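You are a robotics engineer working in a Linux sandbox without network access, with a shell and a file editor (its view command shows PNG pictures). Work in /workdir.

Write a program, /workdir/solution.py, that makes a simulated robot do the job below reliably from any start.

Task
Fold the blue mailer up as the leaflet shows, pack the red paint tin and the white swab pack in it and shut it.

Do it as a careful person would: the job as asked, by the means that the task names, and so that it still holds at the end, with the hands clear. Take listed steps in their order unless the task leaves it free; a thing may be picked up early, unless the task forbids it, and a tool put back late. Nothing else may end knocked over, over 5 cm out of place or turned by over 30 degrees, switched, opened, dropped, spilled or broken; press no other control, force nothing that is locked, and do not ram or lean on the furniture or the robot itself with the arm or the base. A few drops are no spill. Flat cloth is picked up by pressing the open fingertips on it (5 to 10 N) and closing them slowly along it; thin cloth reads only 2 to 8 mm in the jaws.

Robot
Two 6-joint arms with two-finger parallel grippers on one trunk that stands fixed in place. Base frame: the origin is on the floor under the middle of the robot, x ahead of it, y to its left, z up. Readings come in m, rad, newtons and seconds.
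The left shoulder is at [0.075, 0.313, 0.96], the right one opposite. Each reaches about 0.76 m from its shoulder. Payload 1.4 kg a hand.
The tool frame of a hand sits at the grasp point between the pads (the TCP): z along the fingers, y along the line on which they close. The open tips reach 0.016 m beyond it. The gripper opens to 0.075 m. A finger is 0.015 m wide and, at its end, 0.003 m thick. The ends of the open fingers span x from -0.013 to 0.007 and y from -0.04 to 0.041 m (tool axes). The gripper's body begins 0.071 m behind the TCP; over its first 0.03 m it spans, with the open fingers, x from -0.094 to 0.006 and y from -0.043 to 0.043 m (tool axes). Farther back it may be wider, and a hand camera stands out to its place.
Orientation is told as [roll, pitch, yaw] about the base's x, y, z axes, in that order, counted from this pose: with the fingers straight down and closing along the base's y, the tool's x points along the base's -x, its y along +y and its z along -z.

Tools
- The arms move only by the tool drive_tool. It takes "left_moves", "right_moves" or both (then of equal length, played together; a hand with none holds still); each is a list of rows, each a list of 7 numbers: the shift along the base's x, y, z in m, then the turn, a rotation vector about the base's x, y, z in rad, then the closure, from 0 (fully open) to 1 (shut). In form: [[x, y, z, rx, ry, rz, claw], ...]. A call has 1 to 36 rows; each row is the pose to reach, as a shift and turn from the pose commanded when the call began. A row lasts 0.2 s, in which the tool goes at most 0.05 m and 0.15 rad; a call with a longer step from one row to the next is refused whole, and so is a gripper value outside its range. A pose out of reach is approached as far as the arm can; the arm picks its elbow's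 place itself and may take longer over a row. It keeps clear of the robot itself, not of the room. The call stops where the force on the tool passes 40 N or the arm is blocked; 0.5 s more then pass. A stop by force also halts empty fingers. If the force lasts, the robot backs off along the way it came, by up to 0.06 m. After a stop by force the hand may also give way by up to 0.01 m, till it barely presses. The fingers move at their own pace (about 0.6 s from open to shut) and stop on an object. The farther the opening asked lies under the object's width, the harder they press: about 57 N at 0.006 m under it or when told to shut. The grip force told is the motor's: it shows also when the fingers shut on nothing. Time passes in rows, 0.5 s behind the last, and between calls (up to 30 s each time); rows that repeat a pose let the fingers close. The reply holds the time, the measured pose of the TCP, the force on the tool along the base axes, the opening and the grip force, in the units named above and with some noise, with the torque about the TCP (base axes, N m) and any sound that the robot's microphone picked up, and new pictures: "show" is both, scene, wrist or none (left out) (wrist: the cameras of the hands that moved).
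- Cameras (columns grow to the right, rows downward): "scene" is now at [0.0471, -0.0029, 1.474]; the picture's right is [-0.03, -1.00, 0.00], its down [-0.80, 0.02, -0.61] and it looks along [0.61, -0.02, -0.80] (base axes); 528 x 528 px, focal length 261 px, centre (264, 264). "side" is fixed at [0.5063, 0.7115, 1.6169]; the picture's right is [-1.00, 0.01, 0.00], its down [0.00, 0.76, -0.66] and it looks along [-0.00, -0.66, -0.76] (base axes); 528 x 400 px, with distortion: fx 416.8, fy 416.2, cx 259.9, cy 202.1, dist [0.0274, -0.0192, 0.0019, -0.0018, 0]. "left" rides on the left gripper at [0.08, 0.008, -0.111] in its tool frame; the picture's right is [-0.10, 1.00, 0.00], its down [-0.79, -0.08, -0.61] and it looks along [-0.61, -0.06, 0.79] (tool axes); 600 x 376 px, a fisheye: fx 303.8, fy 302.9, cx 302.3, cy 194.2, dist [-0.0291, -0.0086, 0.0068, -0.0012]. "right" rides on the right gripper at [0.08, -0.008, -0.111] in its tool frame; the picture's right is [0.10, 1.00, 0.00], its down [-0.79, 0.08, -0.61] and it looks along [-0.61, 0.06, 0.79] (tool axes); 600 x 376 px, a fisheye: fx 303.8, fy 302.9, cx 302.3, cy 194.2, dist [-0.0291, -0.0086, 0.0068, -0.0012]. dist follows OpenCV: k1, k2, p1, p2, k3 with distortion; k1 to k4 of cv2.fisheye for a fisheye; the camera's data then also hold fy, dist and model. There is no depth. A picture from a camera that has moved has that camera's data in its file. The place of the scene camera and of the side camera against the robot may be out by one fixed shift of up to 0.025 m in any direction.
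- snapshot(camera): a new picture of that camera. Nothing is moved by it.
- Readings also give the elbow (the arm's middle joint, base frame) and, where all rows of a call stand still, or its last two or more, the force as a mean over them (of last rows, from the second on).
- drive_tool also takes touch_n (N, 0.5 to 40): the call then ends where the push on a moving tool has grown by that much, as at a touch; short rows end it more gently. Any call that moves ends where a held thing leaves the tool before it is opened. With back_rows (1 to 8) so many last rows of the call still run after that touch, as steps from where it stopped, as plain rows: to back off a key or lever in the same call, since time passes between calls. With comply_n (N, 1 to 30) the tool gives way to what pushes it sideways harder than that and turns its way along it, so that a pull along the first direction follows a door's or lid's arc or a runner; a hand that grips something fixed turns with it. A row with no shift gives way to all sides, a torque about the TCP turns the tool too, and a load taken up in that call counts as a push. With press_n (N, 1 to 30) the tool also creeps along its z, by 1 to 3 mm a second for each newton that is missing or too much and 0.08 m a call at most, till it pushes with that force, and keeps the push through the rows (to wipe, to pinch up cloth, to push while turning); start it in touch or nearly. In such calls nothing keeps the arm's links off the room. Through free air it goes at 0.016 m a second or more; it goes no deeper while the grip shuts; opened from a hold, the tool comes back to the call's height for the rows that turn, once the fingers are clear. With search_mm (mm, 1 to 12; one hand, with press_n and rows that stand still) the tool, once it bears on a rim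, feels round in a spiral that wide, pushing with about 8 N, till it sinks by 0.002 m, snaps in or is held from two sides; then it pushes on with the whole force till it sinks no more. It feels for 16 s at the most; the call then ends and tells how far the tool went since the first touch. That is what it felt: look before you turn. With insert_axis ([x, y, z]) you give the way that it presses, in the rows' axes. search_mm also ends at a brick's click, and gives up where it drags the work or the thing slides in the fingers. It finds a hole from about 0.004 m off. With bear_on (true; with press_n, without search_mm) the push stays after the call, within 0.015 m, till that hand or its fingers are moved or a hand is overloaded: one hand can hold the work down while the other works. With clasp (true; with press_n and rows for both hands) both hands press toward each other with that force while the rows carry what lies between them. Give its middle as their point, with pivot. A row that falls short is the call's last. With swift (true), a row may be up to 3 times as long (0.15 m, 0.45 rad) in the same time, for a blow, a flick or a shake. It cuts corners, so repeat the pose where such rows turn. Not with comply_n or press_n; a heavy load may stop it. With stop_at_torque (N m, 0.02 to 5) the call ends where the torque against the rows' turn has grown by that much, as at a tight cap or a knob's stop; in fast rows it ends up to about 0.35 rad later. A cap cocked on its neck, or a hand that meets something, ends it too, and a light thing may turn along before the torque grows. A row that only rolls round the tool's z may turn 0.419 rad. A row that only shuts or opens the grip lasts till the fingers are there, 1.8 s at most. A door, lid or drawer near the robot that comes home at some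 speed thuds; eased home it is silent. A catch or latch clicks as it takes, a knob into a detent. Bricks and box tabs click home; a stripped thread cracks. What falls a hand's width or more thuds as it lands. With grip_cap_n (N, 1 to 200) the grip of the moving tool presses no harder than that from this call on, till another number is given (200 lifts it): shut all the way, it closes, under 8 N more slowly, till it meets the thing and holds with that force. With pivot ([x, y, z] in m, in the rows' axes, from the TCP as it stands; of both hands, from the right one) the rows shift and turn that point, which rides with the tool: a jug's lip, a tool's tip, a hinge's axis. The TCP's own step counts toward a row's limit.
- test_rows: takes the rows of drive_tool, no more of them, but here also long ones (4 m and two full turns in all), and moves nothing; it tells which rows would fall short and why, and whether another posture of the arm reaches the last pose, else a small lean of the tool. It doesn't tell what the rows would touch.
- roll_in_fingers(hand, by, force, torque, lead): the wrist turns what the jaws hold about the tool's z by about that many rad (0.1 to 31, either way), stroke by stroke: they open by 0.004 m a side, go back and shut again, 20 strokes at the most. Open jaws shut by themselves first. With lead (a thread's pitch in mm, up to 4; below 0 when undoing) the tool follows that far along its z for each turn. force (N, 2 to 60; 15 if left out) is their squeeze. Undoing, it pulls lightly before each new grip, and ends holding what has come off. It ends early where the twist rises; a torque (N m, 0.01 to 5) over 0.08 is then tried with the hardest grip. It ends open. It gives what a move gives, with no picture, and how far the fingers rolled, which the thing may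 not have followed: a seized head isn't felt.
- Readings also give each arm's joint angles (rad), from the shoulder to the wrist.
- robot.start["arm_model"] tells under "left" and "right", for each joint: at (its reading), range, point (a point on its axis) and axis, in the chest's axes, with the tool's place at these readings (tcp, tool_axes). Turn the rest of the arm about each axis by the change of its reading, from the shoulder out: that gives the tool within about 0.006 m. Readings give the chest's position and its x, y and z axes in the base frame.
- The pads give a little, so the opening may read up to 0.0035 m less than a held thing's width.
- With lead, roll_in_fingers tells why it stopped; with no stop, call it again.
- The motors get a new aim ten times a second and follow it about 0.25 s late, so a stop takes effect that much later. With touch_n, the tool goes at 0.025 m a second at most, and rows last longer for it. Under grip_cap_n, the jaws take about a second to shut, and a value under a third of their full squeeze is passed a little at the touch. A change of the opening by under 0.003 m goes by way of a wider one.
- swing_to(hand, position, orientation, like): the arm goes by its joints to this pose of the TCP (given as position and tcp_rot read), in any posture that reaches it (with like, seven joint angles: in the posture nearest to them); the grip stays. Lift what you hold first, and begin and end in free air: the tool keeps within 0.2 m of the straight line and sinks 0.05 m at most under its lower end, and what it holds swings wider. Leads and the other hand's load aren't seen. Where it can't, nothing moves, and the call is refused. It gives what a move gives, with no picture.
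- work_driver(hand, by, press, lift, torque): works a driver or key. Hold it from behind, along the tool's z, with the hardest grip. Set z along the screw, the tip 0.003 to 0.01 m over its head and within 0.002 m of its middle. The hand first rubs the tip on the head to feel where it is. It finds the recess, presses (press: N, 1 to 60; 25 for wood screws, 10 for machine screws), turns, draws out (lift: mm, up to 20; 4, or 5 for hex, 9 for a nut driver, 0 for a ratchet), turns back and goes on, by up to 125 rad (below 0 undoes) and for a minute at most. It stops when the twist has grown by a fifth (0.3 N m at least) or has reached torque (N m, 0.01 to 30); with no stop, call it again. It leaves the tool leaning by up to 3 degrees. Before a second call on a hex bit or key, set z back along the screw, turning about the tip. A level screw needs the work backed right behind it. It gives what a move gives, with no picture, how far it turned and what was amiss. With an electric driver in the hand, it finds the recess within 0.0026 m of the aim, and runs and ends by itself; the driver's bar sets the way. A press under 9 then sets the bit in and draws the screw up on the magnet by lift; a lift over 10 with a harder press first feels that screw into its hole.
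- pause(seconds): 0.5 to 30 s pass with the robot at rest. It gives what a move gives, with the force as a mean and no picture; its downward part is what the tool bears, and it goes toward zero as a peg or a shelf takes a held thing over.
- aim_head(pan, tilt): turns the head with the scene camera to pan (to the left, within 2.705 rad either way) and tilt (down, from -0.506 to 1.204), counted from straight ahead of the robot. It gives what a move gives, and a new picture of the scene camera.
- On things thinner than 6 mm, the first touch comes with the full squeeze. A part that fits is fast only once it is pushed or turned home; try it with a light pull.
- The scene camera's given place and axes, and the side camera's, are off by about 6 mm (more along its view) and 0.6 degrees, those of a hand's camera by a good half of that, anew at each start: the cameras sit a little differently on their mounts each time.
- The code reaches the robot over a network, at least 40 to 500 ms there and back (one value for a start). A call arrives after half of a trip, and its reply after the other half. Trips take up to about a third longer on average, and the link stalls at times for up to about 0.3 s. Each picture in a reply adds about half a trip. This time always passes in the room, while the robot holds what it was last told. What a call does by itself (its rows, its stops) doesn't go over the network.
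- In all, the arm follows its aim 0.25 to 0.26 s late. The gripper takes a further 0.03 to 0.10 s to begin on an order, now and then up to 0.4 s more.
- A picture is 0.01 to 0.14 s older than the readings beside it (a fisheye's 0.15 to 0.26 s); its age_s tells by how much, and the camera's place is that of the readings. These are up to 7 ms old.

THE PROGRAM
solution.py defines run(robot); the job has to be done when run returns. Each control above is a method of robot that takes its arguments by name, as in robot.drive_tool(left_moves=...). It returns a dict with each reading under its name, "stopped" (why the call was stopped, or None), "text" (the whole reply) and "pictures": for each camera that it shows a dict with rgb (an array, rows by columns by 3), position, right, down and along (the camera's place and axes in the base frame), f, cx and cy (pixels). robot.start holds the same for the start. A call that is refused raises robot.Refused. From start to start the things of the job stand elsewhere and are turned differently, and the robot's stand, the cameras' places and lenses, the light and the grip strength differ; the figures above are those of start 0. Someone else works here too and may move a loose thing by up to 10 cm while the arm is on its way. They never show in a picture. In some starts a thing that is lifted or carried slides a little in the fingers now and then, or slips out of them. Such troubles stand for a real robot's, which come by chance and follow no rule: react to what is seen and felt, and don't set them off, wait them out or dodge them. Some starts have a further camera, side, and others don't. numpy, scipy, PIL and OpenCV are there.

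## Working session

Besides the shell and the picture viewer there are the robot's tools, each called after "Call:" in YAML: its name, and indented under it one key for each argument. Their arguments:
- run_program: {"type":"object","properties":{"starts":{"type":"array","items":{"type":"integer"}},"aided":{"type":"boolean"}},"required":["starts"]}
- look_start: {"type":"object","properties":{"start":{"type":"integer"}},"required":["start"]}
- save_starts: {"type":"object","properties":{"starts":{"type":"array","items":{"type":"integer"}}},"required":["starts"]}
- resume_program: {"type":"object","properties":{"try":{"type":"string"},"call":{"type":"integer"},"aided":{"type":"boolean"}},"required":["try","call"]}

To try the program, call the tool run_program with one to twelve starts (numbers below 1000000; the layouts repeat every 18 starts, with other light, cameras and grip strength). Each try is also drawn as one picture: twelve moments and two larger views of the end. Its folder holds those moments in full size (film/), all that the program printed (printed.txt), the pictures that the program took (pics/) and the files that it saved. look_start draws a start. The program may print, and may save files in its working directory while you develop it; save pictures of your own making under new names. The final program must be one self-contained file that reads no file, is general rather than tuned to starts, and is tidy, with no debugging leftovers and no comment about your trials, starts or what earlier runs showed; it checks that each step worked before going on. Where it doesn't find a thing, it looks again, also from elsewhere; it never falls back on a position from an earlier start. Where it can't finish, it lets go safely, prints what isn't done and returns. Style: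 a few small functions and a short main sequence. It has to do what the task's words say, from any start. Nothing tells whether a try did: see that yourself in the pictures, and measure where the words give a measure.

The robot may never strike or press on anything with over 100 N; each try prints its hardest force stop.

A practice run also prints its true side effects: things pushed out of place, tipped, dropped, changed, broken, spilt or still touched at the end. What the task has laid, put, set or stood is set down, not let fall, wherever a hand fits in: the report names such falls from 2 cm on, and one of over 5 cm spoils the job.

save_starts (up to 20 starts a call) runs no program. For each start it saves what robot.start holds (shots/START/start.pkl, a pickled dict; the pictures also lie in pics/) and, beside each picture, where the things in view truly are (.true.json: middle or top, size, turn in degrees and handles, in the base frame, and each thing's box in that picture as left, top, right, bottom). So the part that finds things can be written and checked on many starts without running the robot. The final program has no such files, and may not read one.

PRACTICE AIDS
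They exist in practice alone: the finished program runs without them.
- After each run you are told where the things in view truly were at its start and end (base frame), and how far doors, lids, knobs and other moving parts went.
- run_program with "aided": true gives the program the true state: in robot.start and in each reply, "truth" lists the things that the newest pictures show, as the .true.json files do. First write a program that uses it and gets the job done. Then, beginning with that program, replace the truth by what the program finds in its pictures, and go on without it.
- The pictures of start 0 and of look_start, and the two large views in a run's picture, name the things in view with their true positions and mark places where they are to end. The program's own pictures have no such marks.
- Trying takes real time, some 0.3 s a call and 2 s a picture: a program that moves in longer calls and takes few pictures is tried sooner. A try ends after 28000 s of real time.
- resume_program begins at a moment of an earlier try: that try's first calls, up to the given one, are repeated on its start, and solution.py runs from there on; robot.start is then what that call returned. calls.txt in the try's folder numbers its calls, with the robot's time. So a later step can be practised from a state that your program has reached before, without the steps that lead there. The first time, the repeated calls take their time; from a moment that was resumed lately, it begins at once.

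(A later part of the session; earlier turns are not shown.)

```bash
cd /workdir; ls; ls dev; wc -l dev/*.py; cat dev/core.py
```

```text
dev
pics
runs
shots
solution.py
start0
build.py
build0.py
cal.pkl
cal.py
cal2.py
cal3.py
cal4.py
cam.py
core.py
devx.py
dry.py
e1.py
e10.py
e11.py
e12.py
e2.py
e3.py
e4.py
e5.py
e6.py
e7.py
e8.py
e9.py
fit0.py
fric.py
kin.py
lib0.py
mon.py
ov.py
post.py
steps.py
stiff.py
t1.py
t2.py
t3.py
    9 dev/build.py
    7 dev/build0.py
   42 dev/cal.py
   41 dev/cal2.py
   22 dev/cal3.py
   22 dev/cal4.py
   24 dev/cam.py
  548 dev/core.py
   69 dev/devx.py
   76 dev/dry.py
   20 dev/e1.py
   24 dev/e10.py
   15 dev/e11.py
   18 dev/e12.py
   12 dev/e2.py
   14 dev/e3.py
   17 dev/e4.py
   10 dev/e5.py
   11 dev/e6.py
    5 dev/e7.py
   18 dev/e8.py
   16 dev/e9.py
   49 dev/fit0.py
   17 dev/fric.py
   33 dev/kin.py
  146 dev/lib0.py
   23 dev/mon.py
   12 dev/ov.py
   52 dev/post.py
  264 dev/steps.py
   16 dev/stiff.py
   18 dev/t1.py
    8 dev/t2.py
    7 dev/t3.py
 1685 total
import cv2
import numpy as np
from scipy.ndimage import map_coordinates
from scipy.spatial.transform import Rotation

HANDS = ('left', 'right')
SIDE = {'left': -1, 'right': 1}
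DOWN = np.diag([-1.0, 1.0, -1.0])
UP = np.array([0.0, 0.0, 1.0])
TIP = (0, 0, 16)
OPEN = 75.0
APEX_X, APEX_Y = 5.0, 2.0


class Trouble(Exception):
    """A step of the job could not be done."""


# ---------------------------------------------------------------- geometry

def cross(a, b):
    a, b = np.asarray(a, float), np.asarray(b, float)
    return a[..., [1, 2, 0]] * b[..., [2, 0, 1]] - a[..., [2, 0, 1]] * b[..., [1, 2, 0]]


def turn(degrees):
    """Rotation matrix of a rotation vector given in degrees."""
    return cv2.Rodrigues(np.radians(np.array(degrees, float)))[0]


def turn_of(matrix):
    return np.degrees(Rotation.from_matrix(matrix).as_rotvec())


def tool(yaw=0, pitch=0, tilt=0):
    """Hand orientation in the mailer's frame. At zero the fingers point down and close along u,
    with the camera in front. pitch swings the fingertips toward +v, tilt toward +u."""
    return turn([0, -tilt, 0]) @ turn([pitch, 0, 0]) @ turn([0, 0, 90 + yaw]) @ DOWN


class Way:
    """A point of a path: the point `at` of the tool goes to `place` and presses there with `force`."""

    def __init__(self, place, hand, gap=0, force=(0, 0, 0), at=TIP):
        self.place, self.force, self.at = (np.array(vector, float) for vector in (place, force, at))
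        self.hand, self.gap = hand, gap

    def but(self, **changes):
        return Way(**{**vars(self), **changes})

    def moved(self, *shift, **changes):
        return self.but(place=self.place + shift, **changes)


# ---------------------------------------------------------------- arms

class Arm:
    """Kinematics of one arm, with a model of its soft, sticky and slightly bent joints."""
    JOINTS = [0, 1, 3, 4, 5, 6]
    STIFFNESS = np.radians([65, 65, 65, 15, 10, 10])        # N m per degree
    FRICTION = np.array([0.22, 0.68, 0.5, 0.45, 0.5, 0.42])  # degrees of lag
    FLEX = np.array([0.08, 0.09, 0.04, 0.3, 0.2, 0.2])      # degrees per N m, not in the readings

    def __init__(self, name, start):
        model, chest = start['arm_model'][name], np.array(start['chest position']) * 1000
        self.name = name
        self.zero = np.degrees(model['at'])[self.JOINTS]
        self.range = np.degrees(model['range'])[self.JOINTS]
        self.points = np.array(model['point'])[self.JOINTS] * 1000 + chest
        self.axes = np.array(model['axis'])[self.JOINTS]
        self.axes /= np.linalg.norm(self.axes, axis=1)[:, None]
        self.tcp = np.array(model['tcp']) * 1000 + chest
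        self.frame = Rotation.from_matrix(np.array(model['tool_axes']).T).as_matrix()
        self.offset = np.zeros(6)
        self.gap = min(OPEN, start[name + '_width'] * 1000)
        self.read(start)
        self.relax()

    def read(self, reply):
        self.reading = np.degrees(reply[self.name + '_joint angles'])[self.JOINTS]
        self.read_pose = (np.array(reply[self.name + '_position']) * 1000,
                          Rotation.from_euler('xyz', reply[self.name + '_tcp_rot']).as_matrix() @ DOWN)
        self.width = reply[self.name + '_width'] * 1000

    def relax(self):
        """The robot has set its aim to where the hand stands."""
        self.aim, self.goal = self.read_pose, self.reading
        self.slack, self.force, self.at = np.zeros(6), np.zeros(3), np.array(TIP, float)

    def forward(self, q):
        rot, shift, points, axes = np.eye(3), np.zeros(3), [], []
        for axis, point, angle in zip(self.axes, self.points, q - self.zero):
            points.append(rot @ point + shift)
            axes.append(rot @ axis)
            step = turn(axis * angle)
            shift, rot = shift + rot @ (point - step @ point), rot @ step
        return rot @ self.tcp + shift, rot @ self.frame, np.array(points), np.array(axes)

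    def inverse(self, place, hand, q):
        """True joint angles for a pose of the TCP, and by how much it is missed.
        The elbow stays bent, because the stretched arm shakes."""
        low, high = (self.range + [3, -3]).T + self.offset
        low[2] = 45
        for _ in range(40):
            p, rot, points, axes = self.forward(q)
            miss = np.r_[place - p, 200 * np.radians(turn_of(hand @ rot.T))]
            if np.linalg.norm(miss) < 0.02:
                break
            jac = np.vstack([cross(axes, p - points).T, 200 * axes.T])
            step = np.degrees(np.linalg.solve(jac.T @ jac + 10 * np.eye(6), jac.T @ miss))
            q = np.clip(q + step * min(1, 20 / np.abs(step).max()), low, high)
        return q, np.linalg.norm(miss)

    def torques(self, q, force, at):
        """Joint torques that the arm's weight brings and that a force at the tool needs."""
        p, rot, points, axes = self.forward(q)
        weight = np.zeros(6)
        for mass, centre, n in ((1.0, points[1:3].mean(0), 2), (1.0, points[2:4].mean(0), 3), (0.35, points[3], 3),
                                (0.35, points[4:].mean(0), 4), (0.8, p + rot @ [-30, 0, -90], 6)):
            weight[:n] -= 9.81 * mass * cross(axes[:n], centre - points[:n])[:, 2]
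        return weight / 1000, cross(axes, p + rot @ at - points) @ force / 1000

    def bent(self, q):
        """True joint angles, but for the fixed offsets."""
        weight, push = self.torques(q, self.force, self.at)
        return q + self.FLEX * (weight - push)

    def pose(self, q=None):
        """True pose of the TCP."""
        return self.forward(self.bent(self.reading if q is None else q) + self.offset)[:2]

    def step(self, place, hand, force, at):
        """Next aim that brings the tool's point `at` truly to `place`, pressing with `force`."""
        q, miss = self.inverse(place - hand @ at, hand, self.bent(self.goal) + self.offset)
        weight, push = self.torques(q, force, at)
        goal = q - self.offset - self.FLEX * (weight - push)
        self.slack = np.clip(self.slack + (goal - self.goal) / 0.15, -1, 1)
        self.goal, self.force, self.at = goal, force, at
        aim = goal + push / self.STIFFNESS + self.FRICTION * self.slack
        return self.forward(np.clip(aim, self.range[:, 0] + 0.5, self.range[:, 1] - 0.5))[:2], miss


# ---------------------------------------------------------------- the mailer

def panels():
    """name: (parent, outward direction, distance of the crease, outline), as the blank lies flat."""
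    def both(half):
        return half + [(-u, v) for u, v in half[::-1]]

    table = {
        'base': (None, None, 0, both([(98, -59), (98, 59)])),
        'front': ('base', (0, -1), 59, both([(95, -59), (95, -123), (10.5, -123), (7.5, -115.5), (0.1, -112.5)])),
        'back': ('base', (0, 1), 59, both([(95, 59), (95, 124)])),
        'lid': ('back', (0, 1), 124, both([(87, 124), (87, 239)])),
        'tuck': ('lid', (0, 1), 239, both([(82, 239), (82, 280), (77, 291), (66, 296)]))}
    ear = [(95, 62.5), (145, 62.5), (148, 65.5), (148, 108), (124, 119.5), (95, 120.5)]
    wing = [(87, 125), (105, 131.5), (118, 143), (130, 158), (142, 177), (142, 215), (87, 231)]
    for hand, s in SIDE.items():
        for name, parent, crease, outline in (
                ('front ear', 'front', 95, [(u, -v) for u, v in ear]),
                ('back ear', 'back', 95, ear),
                ('wing', 'lid', 87, wing),
                ('outer', 'base', 98, [(98, -60), (163.3, -60), (163.3, 60), (98, 60)]),
                ('top', hand + ' outer', 163.3, [(163.3, -56.5), (170, -56.5), (170, 56.5), (163.3, 56.5)]),
                ('inner', hand + ' top', 170, [(170, -56.5), (233, -53.5), (233, 53.5), (170, 56.5)])):
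            table[f'{hand} {name}'] = (parent, (s, 0), crease, [(s * u, v) for u, v in outline])
    return table


def outline_points(outline, spacing=5):
    """Points along an outline, the outward normal at each, and which of them are corners."""
    corners = np.array(outline, float)
    sense = np.sign(cv2.contourArea(corners.astype(np.float32), True))
    points, normals, is_corner = [], [], []
    for a, b in zip(corners, np.roll(corners, -1, 0)):
        length = np.linalg.norm(b - a)
        count = max(1, round(length / spacing))
        for k in range(count):
            points.append([*(a + (b - a) * k / count), 0])
            normals.append([sense * (b - a)[1] / length, -sense * (b - a)[0] / length, 0])
            is_corner.append(k == 0)
    return np.array(points), np.array(normals), np.array(is_corner)


PANELS = panels()
CREASES = [*list(PANELS)[1:], 'base']
OUTLINES = [outline_points(panel[3]) for panel in PANELS.values()]
CORNER = np.concatenate([outline[2] for outline in OUTLINES])
CUTS = np.cumsum([len(outline[0]) for outline in OUTLINES])[:-1]


def panel_frames(angles):
    """For each panel, the rotation and shift from the flat blank to the folded mailer.
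    The angle of the base tells how far the whole is tipped back on the foot of its back wall."""
    tipped, foot = turn([-angles.get('base', 0), 0, 0]), np.array([0, 59, 0])
    frames = {'base': (tipped, 1.5 * UP + foot - tipped @ foot)}
    for name in CREASES[:-1]:
        parent, (du, dv), crease, _ = PANELS[name]
        angle = angles.get(name, 0)
        rot, shift = frames[parent]
        fold, pivot = turn([dv * angle, -du * angle, 0]), crease * np.array([du, dv, 0])
        frames[name] = rot @ fold, shift + rot @ (pivot - fold @ pivot)
    return frames


# ---------------------------------------------------------------- pictures

class Picture:
    """A camera picture, sorted into the mailer's blue, bright background and the rest."""

    def __init__(self, name, data, arm=None):
        self.name, self.data, self.arm = name, data, arm
        self.place = np.array(data['position']) * 1000
        self.axes = np.array([data['right'], data['down'], data['along']], float)
        rgb = data['rgb'].astype(np.float32)
        self.chroma = np.maximum(rgb[..., 2] - rgb[..., 0], -30)
        tint, light = (rgb[..., 2] - rgb[..., 0]) / (rgb.sum(2) + 30), rgb.sum(2)
        self.clear = np.ones(light.shape, np.uint8)
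        self.dark = (tint < 0.06) & (light < 0.55 * np.percentile(light, 85))
        if arm:
            self.joints, self.width = arm.bent(arm.reading), arm.width
            self.read_pose, self.model_pose = arm.read_pose, arm.forward(arm.reading)[:2]
            self.hide_fingers()
        self.blue = ((tint > 0.09) * self.clear).astype(np.float32)
        self.ground = ((tint < 0.01) * (light > 0.4 * np.percentile(light, 80)) * self.clear).astype(np.float32)
        self.vote = (self.blue - self.ground)[::2, ::2]

    def hide_fingers(self):
        place, hand = self.read_pose
        sections = ((16, -9, 3), (-12, -30, 9), (-37, -55, 20), (-55, -94, 28), (-80, -94, 28))
        parts = [[(x, s * (self.width / 2 + y), z) for z, back, thick in sections for x in (6, back)
                  for y in (0, thick)] for s in (-1, 1)]
        parts.append([(x, y, z) for x in (10, -94) for y in np.linspace(-58, 58, 7) for z in (-66, -105)])
        for part in parts:
            pixels = self.project(np.array(part) @ hand.T + place, self.place, self.axes)
            cv2.fillConvexPoly(self.clear, cv2.convexHull(pixels.astype(np.int32)), 0)
        self.clear = cv2.erode(self.clear, np.ones((21, 21), np.uint8))

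    def fingertips(self, errors):
        """Pixels of the two fingertips, given the errors of the camera's mount."""
        place, hand = self.read_pose
        tips = np.array([(APEX_X, s * (self.width / 2 + APEX_Y), 16) for s in (-1, 1)]) @ hand.T + place
        return self.project(tips, self.place + hand @ errors[3:6], self.axes @ turn(hand @ errors[:3]).T)

    def find_fingertips(self):
        """Pixels at which the two dark fingers end."""
        solid = cv2.morphologyEx(self.dark.astype(np.uint8), cv2.MORPH_OPEN, np.ones((3, 3), np.uint8))
        found = []
        for column, row in self.fingertips(np.zeros(6)).astype(int):
            labels = cv2.connectedComponents(solid[row - 35:row + 45, column - 40:column + 40])[1]
            rows, columns = np.nonzero(labels == np.bincount(labels[-1], minlength=2)[1:].argmax() + 1)
            top = rows <= rows.min() + 2 if len(rows) else []
            found.append((columns[top].mean() + column - 40, rows.min() + row - 35) if len(rows) else (np.nan,) * 2)
        return np.array(found)

    def camera(self, errors):
        """True place and axes of the camera, given the errors of its mount and of its arm's joints."""
        if not self.arm:
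            return self.place + errors[3:6], self.axes @ turn(errors[:3]).T
        (p0, r0), (p1, r1) = self.model_pose, self.arm.forward(self.joints + errors[6:12])[:2]
        place, hand = self.read_pose
        swing = r1 @ r0.T
        return (place + p1 - p0 + swing @ (self.place - place + hand @ errors[3:6]),
                self.axes @ (swing @ turn(hand @ errors[:3])).T)

    def project(self, points, place, axes):
        data = self.data
        x, y, z = np.moveaxis((points - place) @ axes.T, -1, 0)
        if data.get('model') == 'fisheye':
            radius = np.hypot(x, y) + 1e-9
            angle = np.arctan2(radius, z)
            scale = angle * np.polyval([*data['dist'][::-1], 1], np.minimum(angle, 1.3) ** 2) / radius
        else:
            scale = 1 / np.maximum(z, 1)
        return np.stack([data['cx'] + data['f'] * x * scale, data['cy'] + data.get('fy', data['f']) * y * scale], -1)

    def cover(self, pixels, scale=1.0):
        """Mask of the mailer's panels, whose outline points lie at these pixels."""
        mask = np.zeros(np.ceil(np.array(self.blue.shape) * scale).astype(int), np.uint8)
        for outline in np.split(np.clip(pixels * scale * 8, -3e4, 3e4).astype(np.int32), CUTS):
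            cv2.fillPoly(mask, [outline], 1, shift=3)
        return mask

    def find_edges(self, pixels, normals, reach):
        """Along each normal, the distance to where blue gives way to background, and whether it does."""
        span = np.arange(-reach.max() - 4, reach.max() + 4, 0.5)
        where = pixels[:, None] + span[:, None] * normals[:, None]
        chroma, blue, ground = (map_coordinates(layer, [where[..., 1], where[..., 0]], order=1)
                                for layer in (self.chroma, self.blue, self.ground))
        fall = (chroma[:, 6:-10] - chroma[:, 10:-6]) * (blue[:, 3:-13] > 0.5)
        fall *= (np.maximum(ground[:, 13:-3], ground[:, 16:]) > 0.5) * (np.abs(span[8:-8]) <= reach[:, None])
        best = (fall / (1 + (span[8:-8] / reach[:, None]) ** 2)).argmax(1)
        return span[8:-8][best], fall.max(1) > 5


class Belief:
    """Kalman estimate of the arms' and cameras' errors, the mailer's pose and its crease angles."""
    CAMERA = {'left': np.arange(12), 'right': np.arange(12, 24), 'scene': np.arange(24, 30)}
    SHAKE, TRUNK, POSE = np.arange(30, 36), np.arange(36, 42), np.arange(42, 46)
    BLEED = {'left': 46, 'right': 47, 'scene': 48}
    ANGLES = np.arange(49, 49 + len(CREASES))

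    def __init__(self):
        hand = [0.3] * 3 + [3, 3, 5] + [2, 1, 1, 3, 2, 2.5]
        scene, trunk = [0.7] * 3 + [14] * 3, [0.5, 0.7, 3, 4, 4, 4]
        spread = hand * 2 + scene + [0] * 6 + trunk + [0, 0, 20, 0] + [0.15, 0.15, 0.3] + [0.05] * len(CREASES)
        self.mean, self.cov = np.zeros(len(spread)), np.diag(np.square(spread))
        self.mean[self.POSE] = 400, 0, 740, -90
        self.mean[list(self.BLEED.values())] = 0.1, 0.1, 1.2
        self.mean[self.TRUNK[1]] = 0.7
        self.random = np.random.default_rng(0)

    def angles(self, x=None):
        return dict(zip(CREASES, (self.mean if x is None else x)[self.ANGLES]))

    def from_room(self, place, axes, x):
        """A pose in the room, in the frame that the arms stand in."""
        swing, chest = turn(x[self.TRUNK[:3]]), 960 * UP
        return swing @ (place - chest) + chest + x[self.TRUNK[3:]], swing @ axes

    def frame(self, x=None):
        """Origin and axes of the mailer: u to its right, v toward its lid, w up."""
        x = self.mean if x is None else x
        return self.from_room(x[self.POSE[:3]], turn(x[self.POSE[3]] * UP), x)

    def reset(self, index, value, spread):
        self.cov[index, :] = self.cov[:, index] = 0
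        self.mean[index], self.cov[index, index] = value, np.square(spread)

    def expect(self, crease, angle, spread):
        self.reset(self.ANGLES[CREASES.index(crease)], angle, spread)

    def loosen(self, shift, yaw):
        index = self.POSE[[0, 1, 3]]
        self.cov[index, index] += np.square([shift, shift, yaw])

    def camera(self, picture, x=None):
        x = self.mean if x is None else x
        errors = x[self.CAMERA[picture.name]]
        if picture.arm:
            return picture.camera(errors + np.r_[np.zeros(6), x[self.SHAKE]])
        place, axes = picture.camera(errors)
        place, axes = self.from_room(place, axes.T, x)
        return place, axes.T

    def pixels(self, picture, x, outward=0):
        """Where the outlines of the panels' visible faces lie in a picture."""
        place, axes = self.camera(picture, x)
        origin, frame = self.frame(x)
        eye, points = (place - origin) @ frame, []
        for (rot, shift), (flat, normals, _) in zip(panel_frames(self.angles(x)).values(), OUTLINES):
            face = 1.5 * np.clip((eye - shift) @ rot[:, 2] / 1.5, -1, 1)
            points.append((flat + outward * normals + face * UP) @ rot.T + shift)
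        return picture.project(np.concatenate(points) @ frame.T + origin, place, axes)

    def overlap(self, picture, x):
        return float(picture.vote[picture.cover(self.pixels(picture, x), 0.5) > 0].sum())

    def search(self, pictures, root, rounds=7, count=70):
        """Rough fit: the state, in units of its spread, at which the panels best cover the blue."""
        centre, width, best = np.zeros(len(root)), 1.0, (-np.inf, None)
        for _ in range(rounds):
            tries = centre + width * self.random.standard_normal((count, len(root)))
            tries[0] = centre
            scores = np.array([sum(self.overlap(p, self.mean + root @ z) for p in pictures) for z in tries])
            order = np.argsort(-scores)
            best = max(best, (scores[order[0]], tries[order[0]]), key=lambda pair: pair[0])
            centre, width = (tries[order[:5]].mean(0) + best[1]) / 2, width * 0.65
        return best[1]

    def edge_terms(self, picture, x, root, reach):
        """Misfit of the mailer's outline in a picture (pixels) and its derivative by the state."""
        pixels = self.pixels(picture, x)
        along = np.concatenate([np.roll(p, -1, 0) - p for p in np.split(pixels, CUTS)])
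        normals = along[:, ::-1] * [1, -1] / (np.linalg.norm(along, axis=1)[:, None] + 1e-9)
        normals *= np.where(((self.pixels(picture, x, 1) - pixels) * normals).sum(1) < 0, -1, 1)[:, None]
        free = 1 - picture.cover(pixels).astype(np.float32)
        use = ~CORNER & (np.linalg.norm(along, axis=1) > 0.5)
        for distance in (2.5, 5):
            use &= map_coordinates(free, (pixels + distance * normals).T[::-1], order=0) > 0
        jac = np.zeros((use.sum(), len(x)))
        if not use.any():
            return np.zeros(0), jac
        for i in np.r_[self.CAMERA[picture.name], self.SHAKE, self.TRUNK, self.POSE, self.ANGLES]:
            moved = self.pixels(picture, x + 0.01 * np.eye(len(x))[i])
            jac[:, i] = ((moved - pixels) * normals)[use].sum(1) / 0.01
        jac[:, self.BLEED[picture.name]] = -1
        jac, pixels = jac @ root, pixels - x[self.BLEED[picture.name]] * normals
        reach = np.minimum(reach, 3 + 3 * np.linalg.norm(jac, axis=1))
        misfit, found = picture.find_edges(pixels[use], normals[use], reach)
        return misfit[found], jac[found]

    def fit_mount(self, pictures):
        """Place a hand's camera by where it sees that hand's own open fingertips."""
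        picture, index = pictures[0], self.CAMERA[pictures[0].name][:6]
        seen = np.nanmedian([p.find_fingertips() for p in pictures], axis=0)
        expected, jac = picture.fingertips(self.mean[index]), np.zeros((4, len(self.mean)))
        for i, change in zip(index, np.eye(6)):
            jac[:, i] = (picture.fingertips(self.mean[index] + 0.1 * change) - expected).ravel() / 0.1
        misfit, spread = (seen - expected).ravel(), jac @ self.cov @ jac.T + 2 * np.eye(4)
        if misfit @ np.linalg.solve(spread, misfit) < 30:
            gain = self.cov @ jac.T @ np.linalg.inv(spread)
            self.mean, self.cov = self.mean + gain @ misfit, self.cov - gain @ jac @ self.cov

    def update(self, pictures, rough=False):
        """Fit the state to pictures. Returns how many outline points of each agree with it."""
        self.reset(self.SHAKE, 0, 0.15)
        values, vectors = np.linalg.eigh(self.cov)
        root = vectors * np.sqrt(np.maximum(values, 0))
        z = self.search(pictures, root) if rough else np.zeros(len(root))
        for reach in (18, 12, 8, 5, 3, 3):
            terms = [self.edge_terms(picture, self.mean + root @ z, root, reach) for picture in pictures]
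            misfit, jac = (np.concatenate(part) for part in zip(*terms))
            step = np.zeros(len(z))
            for _ in range(5):
                weight = 0.3 / (1 + ((misfit - jac @ step) / max(0.8, reach / 5)) ** 2) / max(1, reach / 5) ** 2
                normal = jac.T @ (jac * weight[:, None]) + np.eye(len(z))
                step = np.linalg.solve(normal, jac.T @ (weight * misfit) - z)
            z = z + step
        self.mean, self.cov = self.mean + root @ z, root @ np.linalg.solve(normal, root.T)
        return [int((np.abs(misfit) < 1.5).sum()) for misfit, _ in terms]


# ---------------------------------------------------------------- the robot

class Worker:
    """Moves both hands in the mailer's frame and keeps the belief up to date."""

    def __init__(self, robot):
        self.robot = robot
        self.arms = {name: Arm(name, robot.start) for name in HANDS}
        self.belief = Belief()

    def tip(self, name, at=TIP):
        """Where a point of a hand truly is, in the mailer's frame."""
        (place, hand), (origin, frame) = self.arms[name].pose(), self.belief.frame()
        return (place + hand @ at - origin) @ frame

    def here(self, name, at=None):
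        """The last path point of a hand."""
        arm, (origin, frame) = self.arms[name], self.belief.frame()
        place, hand = arm.pose(arm.goal)
        at = arm.at if at is None else np.array(at, float)
        return Way((place + hand @ at - origin) @ frame, frame.T @ hand, arm.gap, arm.force @ frame, at)

    def leg(self, ends, speed):
        """Aims, row by row, for the hands to go straight to these path points together."""
        origin, frame = self.belief.frame()
        starts = {name: self.here(name, end.at) for name, end in ends.items()}
        swings = {name: turn_of(end.hand @ starts[name].hand.T) for name, end in ends.items()}
        count = int(np.ceil(max(max(np.linalg.norm(end.place - starts[name].place) / speed,
                                    np.linalg.norm(swings[name]) / min(6.5, speed * 0.6),
                                    np.linalg.norm(end.force - starts[name].force) / 4, 0.1)
                                for name, end in ends.items())))
        rows = []
        for share in np.arange(1, count + 1) / count:
            row = {}
            for name, end in ends.items():
                arm, start = self.arms[name], starts[name]
                place = start.place + share * (end.place - start.place)
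                force = start.force + share * (end.force - start.force)
                aim, miss = arm.step(origin + frame @ place, frame @ turn(share * swings[name]) @ start.hand,
                                     frame @ force, start.at)
                self.note_miss(name, miss)
                arm.gap = start.gap + share * (end.gap - start.gap)
                row[name] = (*aim, arm.gap)
            rows.append(row)
        return rows

    def note_miss(self, name, miss):
        pass

    def move(self, speed=30, hold=0, **paths):
        """Drive the hands along paths, point by point together; speed is in mm a row."""
        options = {key: paths.pop(key) for key in list(paths) if key not in HANDS}
        rows = []
        for i in range(max(map(len, paths.values()))):
            rows += self.leg({name: path[i] for name, path in paths.items() if i < len(path)},
                             speed[min(i, len(speed) - 1)] if np.ndim(speed) else speed)
        last, fine = {name: (*self.arms[name].aim, self.arms[name].gap) for name in paths}, []
        for row in rows + [{}] * hold:
            row = {**last, **row}
            swings = {name: turn_of(row[name][1] @ last[name][1].T) for name in row}
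            count = int(1 + max(max(np.linalg.norm(row[name][0] - last[name][0]) / 48,
                                    np.linalg.norm(swings[name]) / 8.4) for name in row))
            for share in np.arange(1, count + 1) / count:
                fine.append({name: (last[name][0] + share * (row[name][0] - last[name][0]),
                                    turn(share * swings[name]) @ last[name][1], row[name][2]) for name in row})
            last = row
        for i in range(0, len(fine), 36):
            self.send(fine[i:i + 36], options)

    def send(self, rows, options):
        moves = {}
        for name in rows[0]:
            place, hand = self.arms[name].aim
            moves[name + '_moves'] = [[*map(float, (row[name][0] - place) / 1000),
                                       *map(float, np.radians(turn_of(row[name][1] @ hand.T))),
                                       float(np.clip(1 - row[name][2] / OPEN, 0, 1))] for row in rows]
            self.arms[name].aim = rows[-1][name][:2]
        reply = self.reply = self.robot.drive_tool(**moves, **options)
        for arm in self.arms.values():
            arm.read(reply)
            if reply['stopped']:
                arm.relax()
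        if reply['stopped'] or 'out of reach' in reply['text']:
            raise Trouble('a hand was stopped')

    def settle(self):
        """With both hands in free air, take out what is left between the aims and the hands."""
        for arm in self.arms.values():
            (p0, r0), (p1, r1) = arm.forward(arm.goal)[:2], arm.forward(arm.reading)[:2]
            if np.linalg.norm(p1 - p0) > 3.5:
                arm.aim, arm.goal = (arm.aim[0] + p1 - p0, r1 @ r0.T @ arm.aim[1]), arm.reading

    def picture(self, name):
        return Picture(name, self.robot.snapshot(camera=name)['pictures'][name], self.arms.get(name))

    def look(self, *cameras, rough=False):
        """Fit the belief to new pictures; returns how many outline points agree in each."""
        self.pictures = [self.picture(name) for name in cameras]
        support = [self.belief.update([picture], rough)[0] for picture in self.pictures]
        self.recalibrate()
        return support

    def recalibrate(self):
        for name, arm in self.arms.items():
            arm.offset = self.belief.mean[Belief.CAMERA[name][6:]]


def find_blank(worker):
    """First guess at the flat blank's pose from the scene camera, then a fit to its outline."""
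    belief, picture = worker.belief, worker.picture('scene')
    count, labels, stats, _ = cv2.connectedComponentsWithStats(picture.blue.astype(np.uint8))
    if count < 2:
        return False
    rows, columns = np.nonzero(labels == 1 + stats[1:, cv2.CC_STAT_AREA].argmax())
    data = picture.data
    rays = np.c_[(columns - data['cx']) / data['f'], (rows - data['cy']) / data['f'], np.ones(len(rows))] @ picture.axes
    depths = (belief.mean[belief.POSE[2]] - picture.place[2]) / np.minimum(rays[:, 2], -0.1)
    middle = np.average(picture.place + depths[:, None] * rays, axis=0, weights=depths ** 3)
    guesses = []
    for yaw in range(-180, 180, 6):
        x = belief.mean.copy()
        x[belief.POSE[[0, 1, 3]]] = *(middle - turn(yaw * UP) @ [0, 55, 0])[:2], yaw
        guesses.append((belief.overlap(picture, x), *x[belief.POSE[[0, 1, 3]]]))
    belief.reset(belief.POSE[[0, 1, 3]], max(guesses)[1:], [30, 30, 6])
    return belief.update([picture], rough=True)[0] > 120
```

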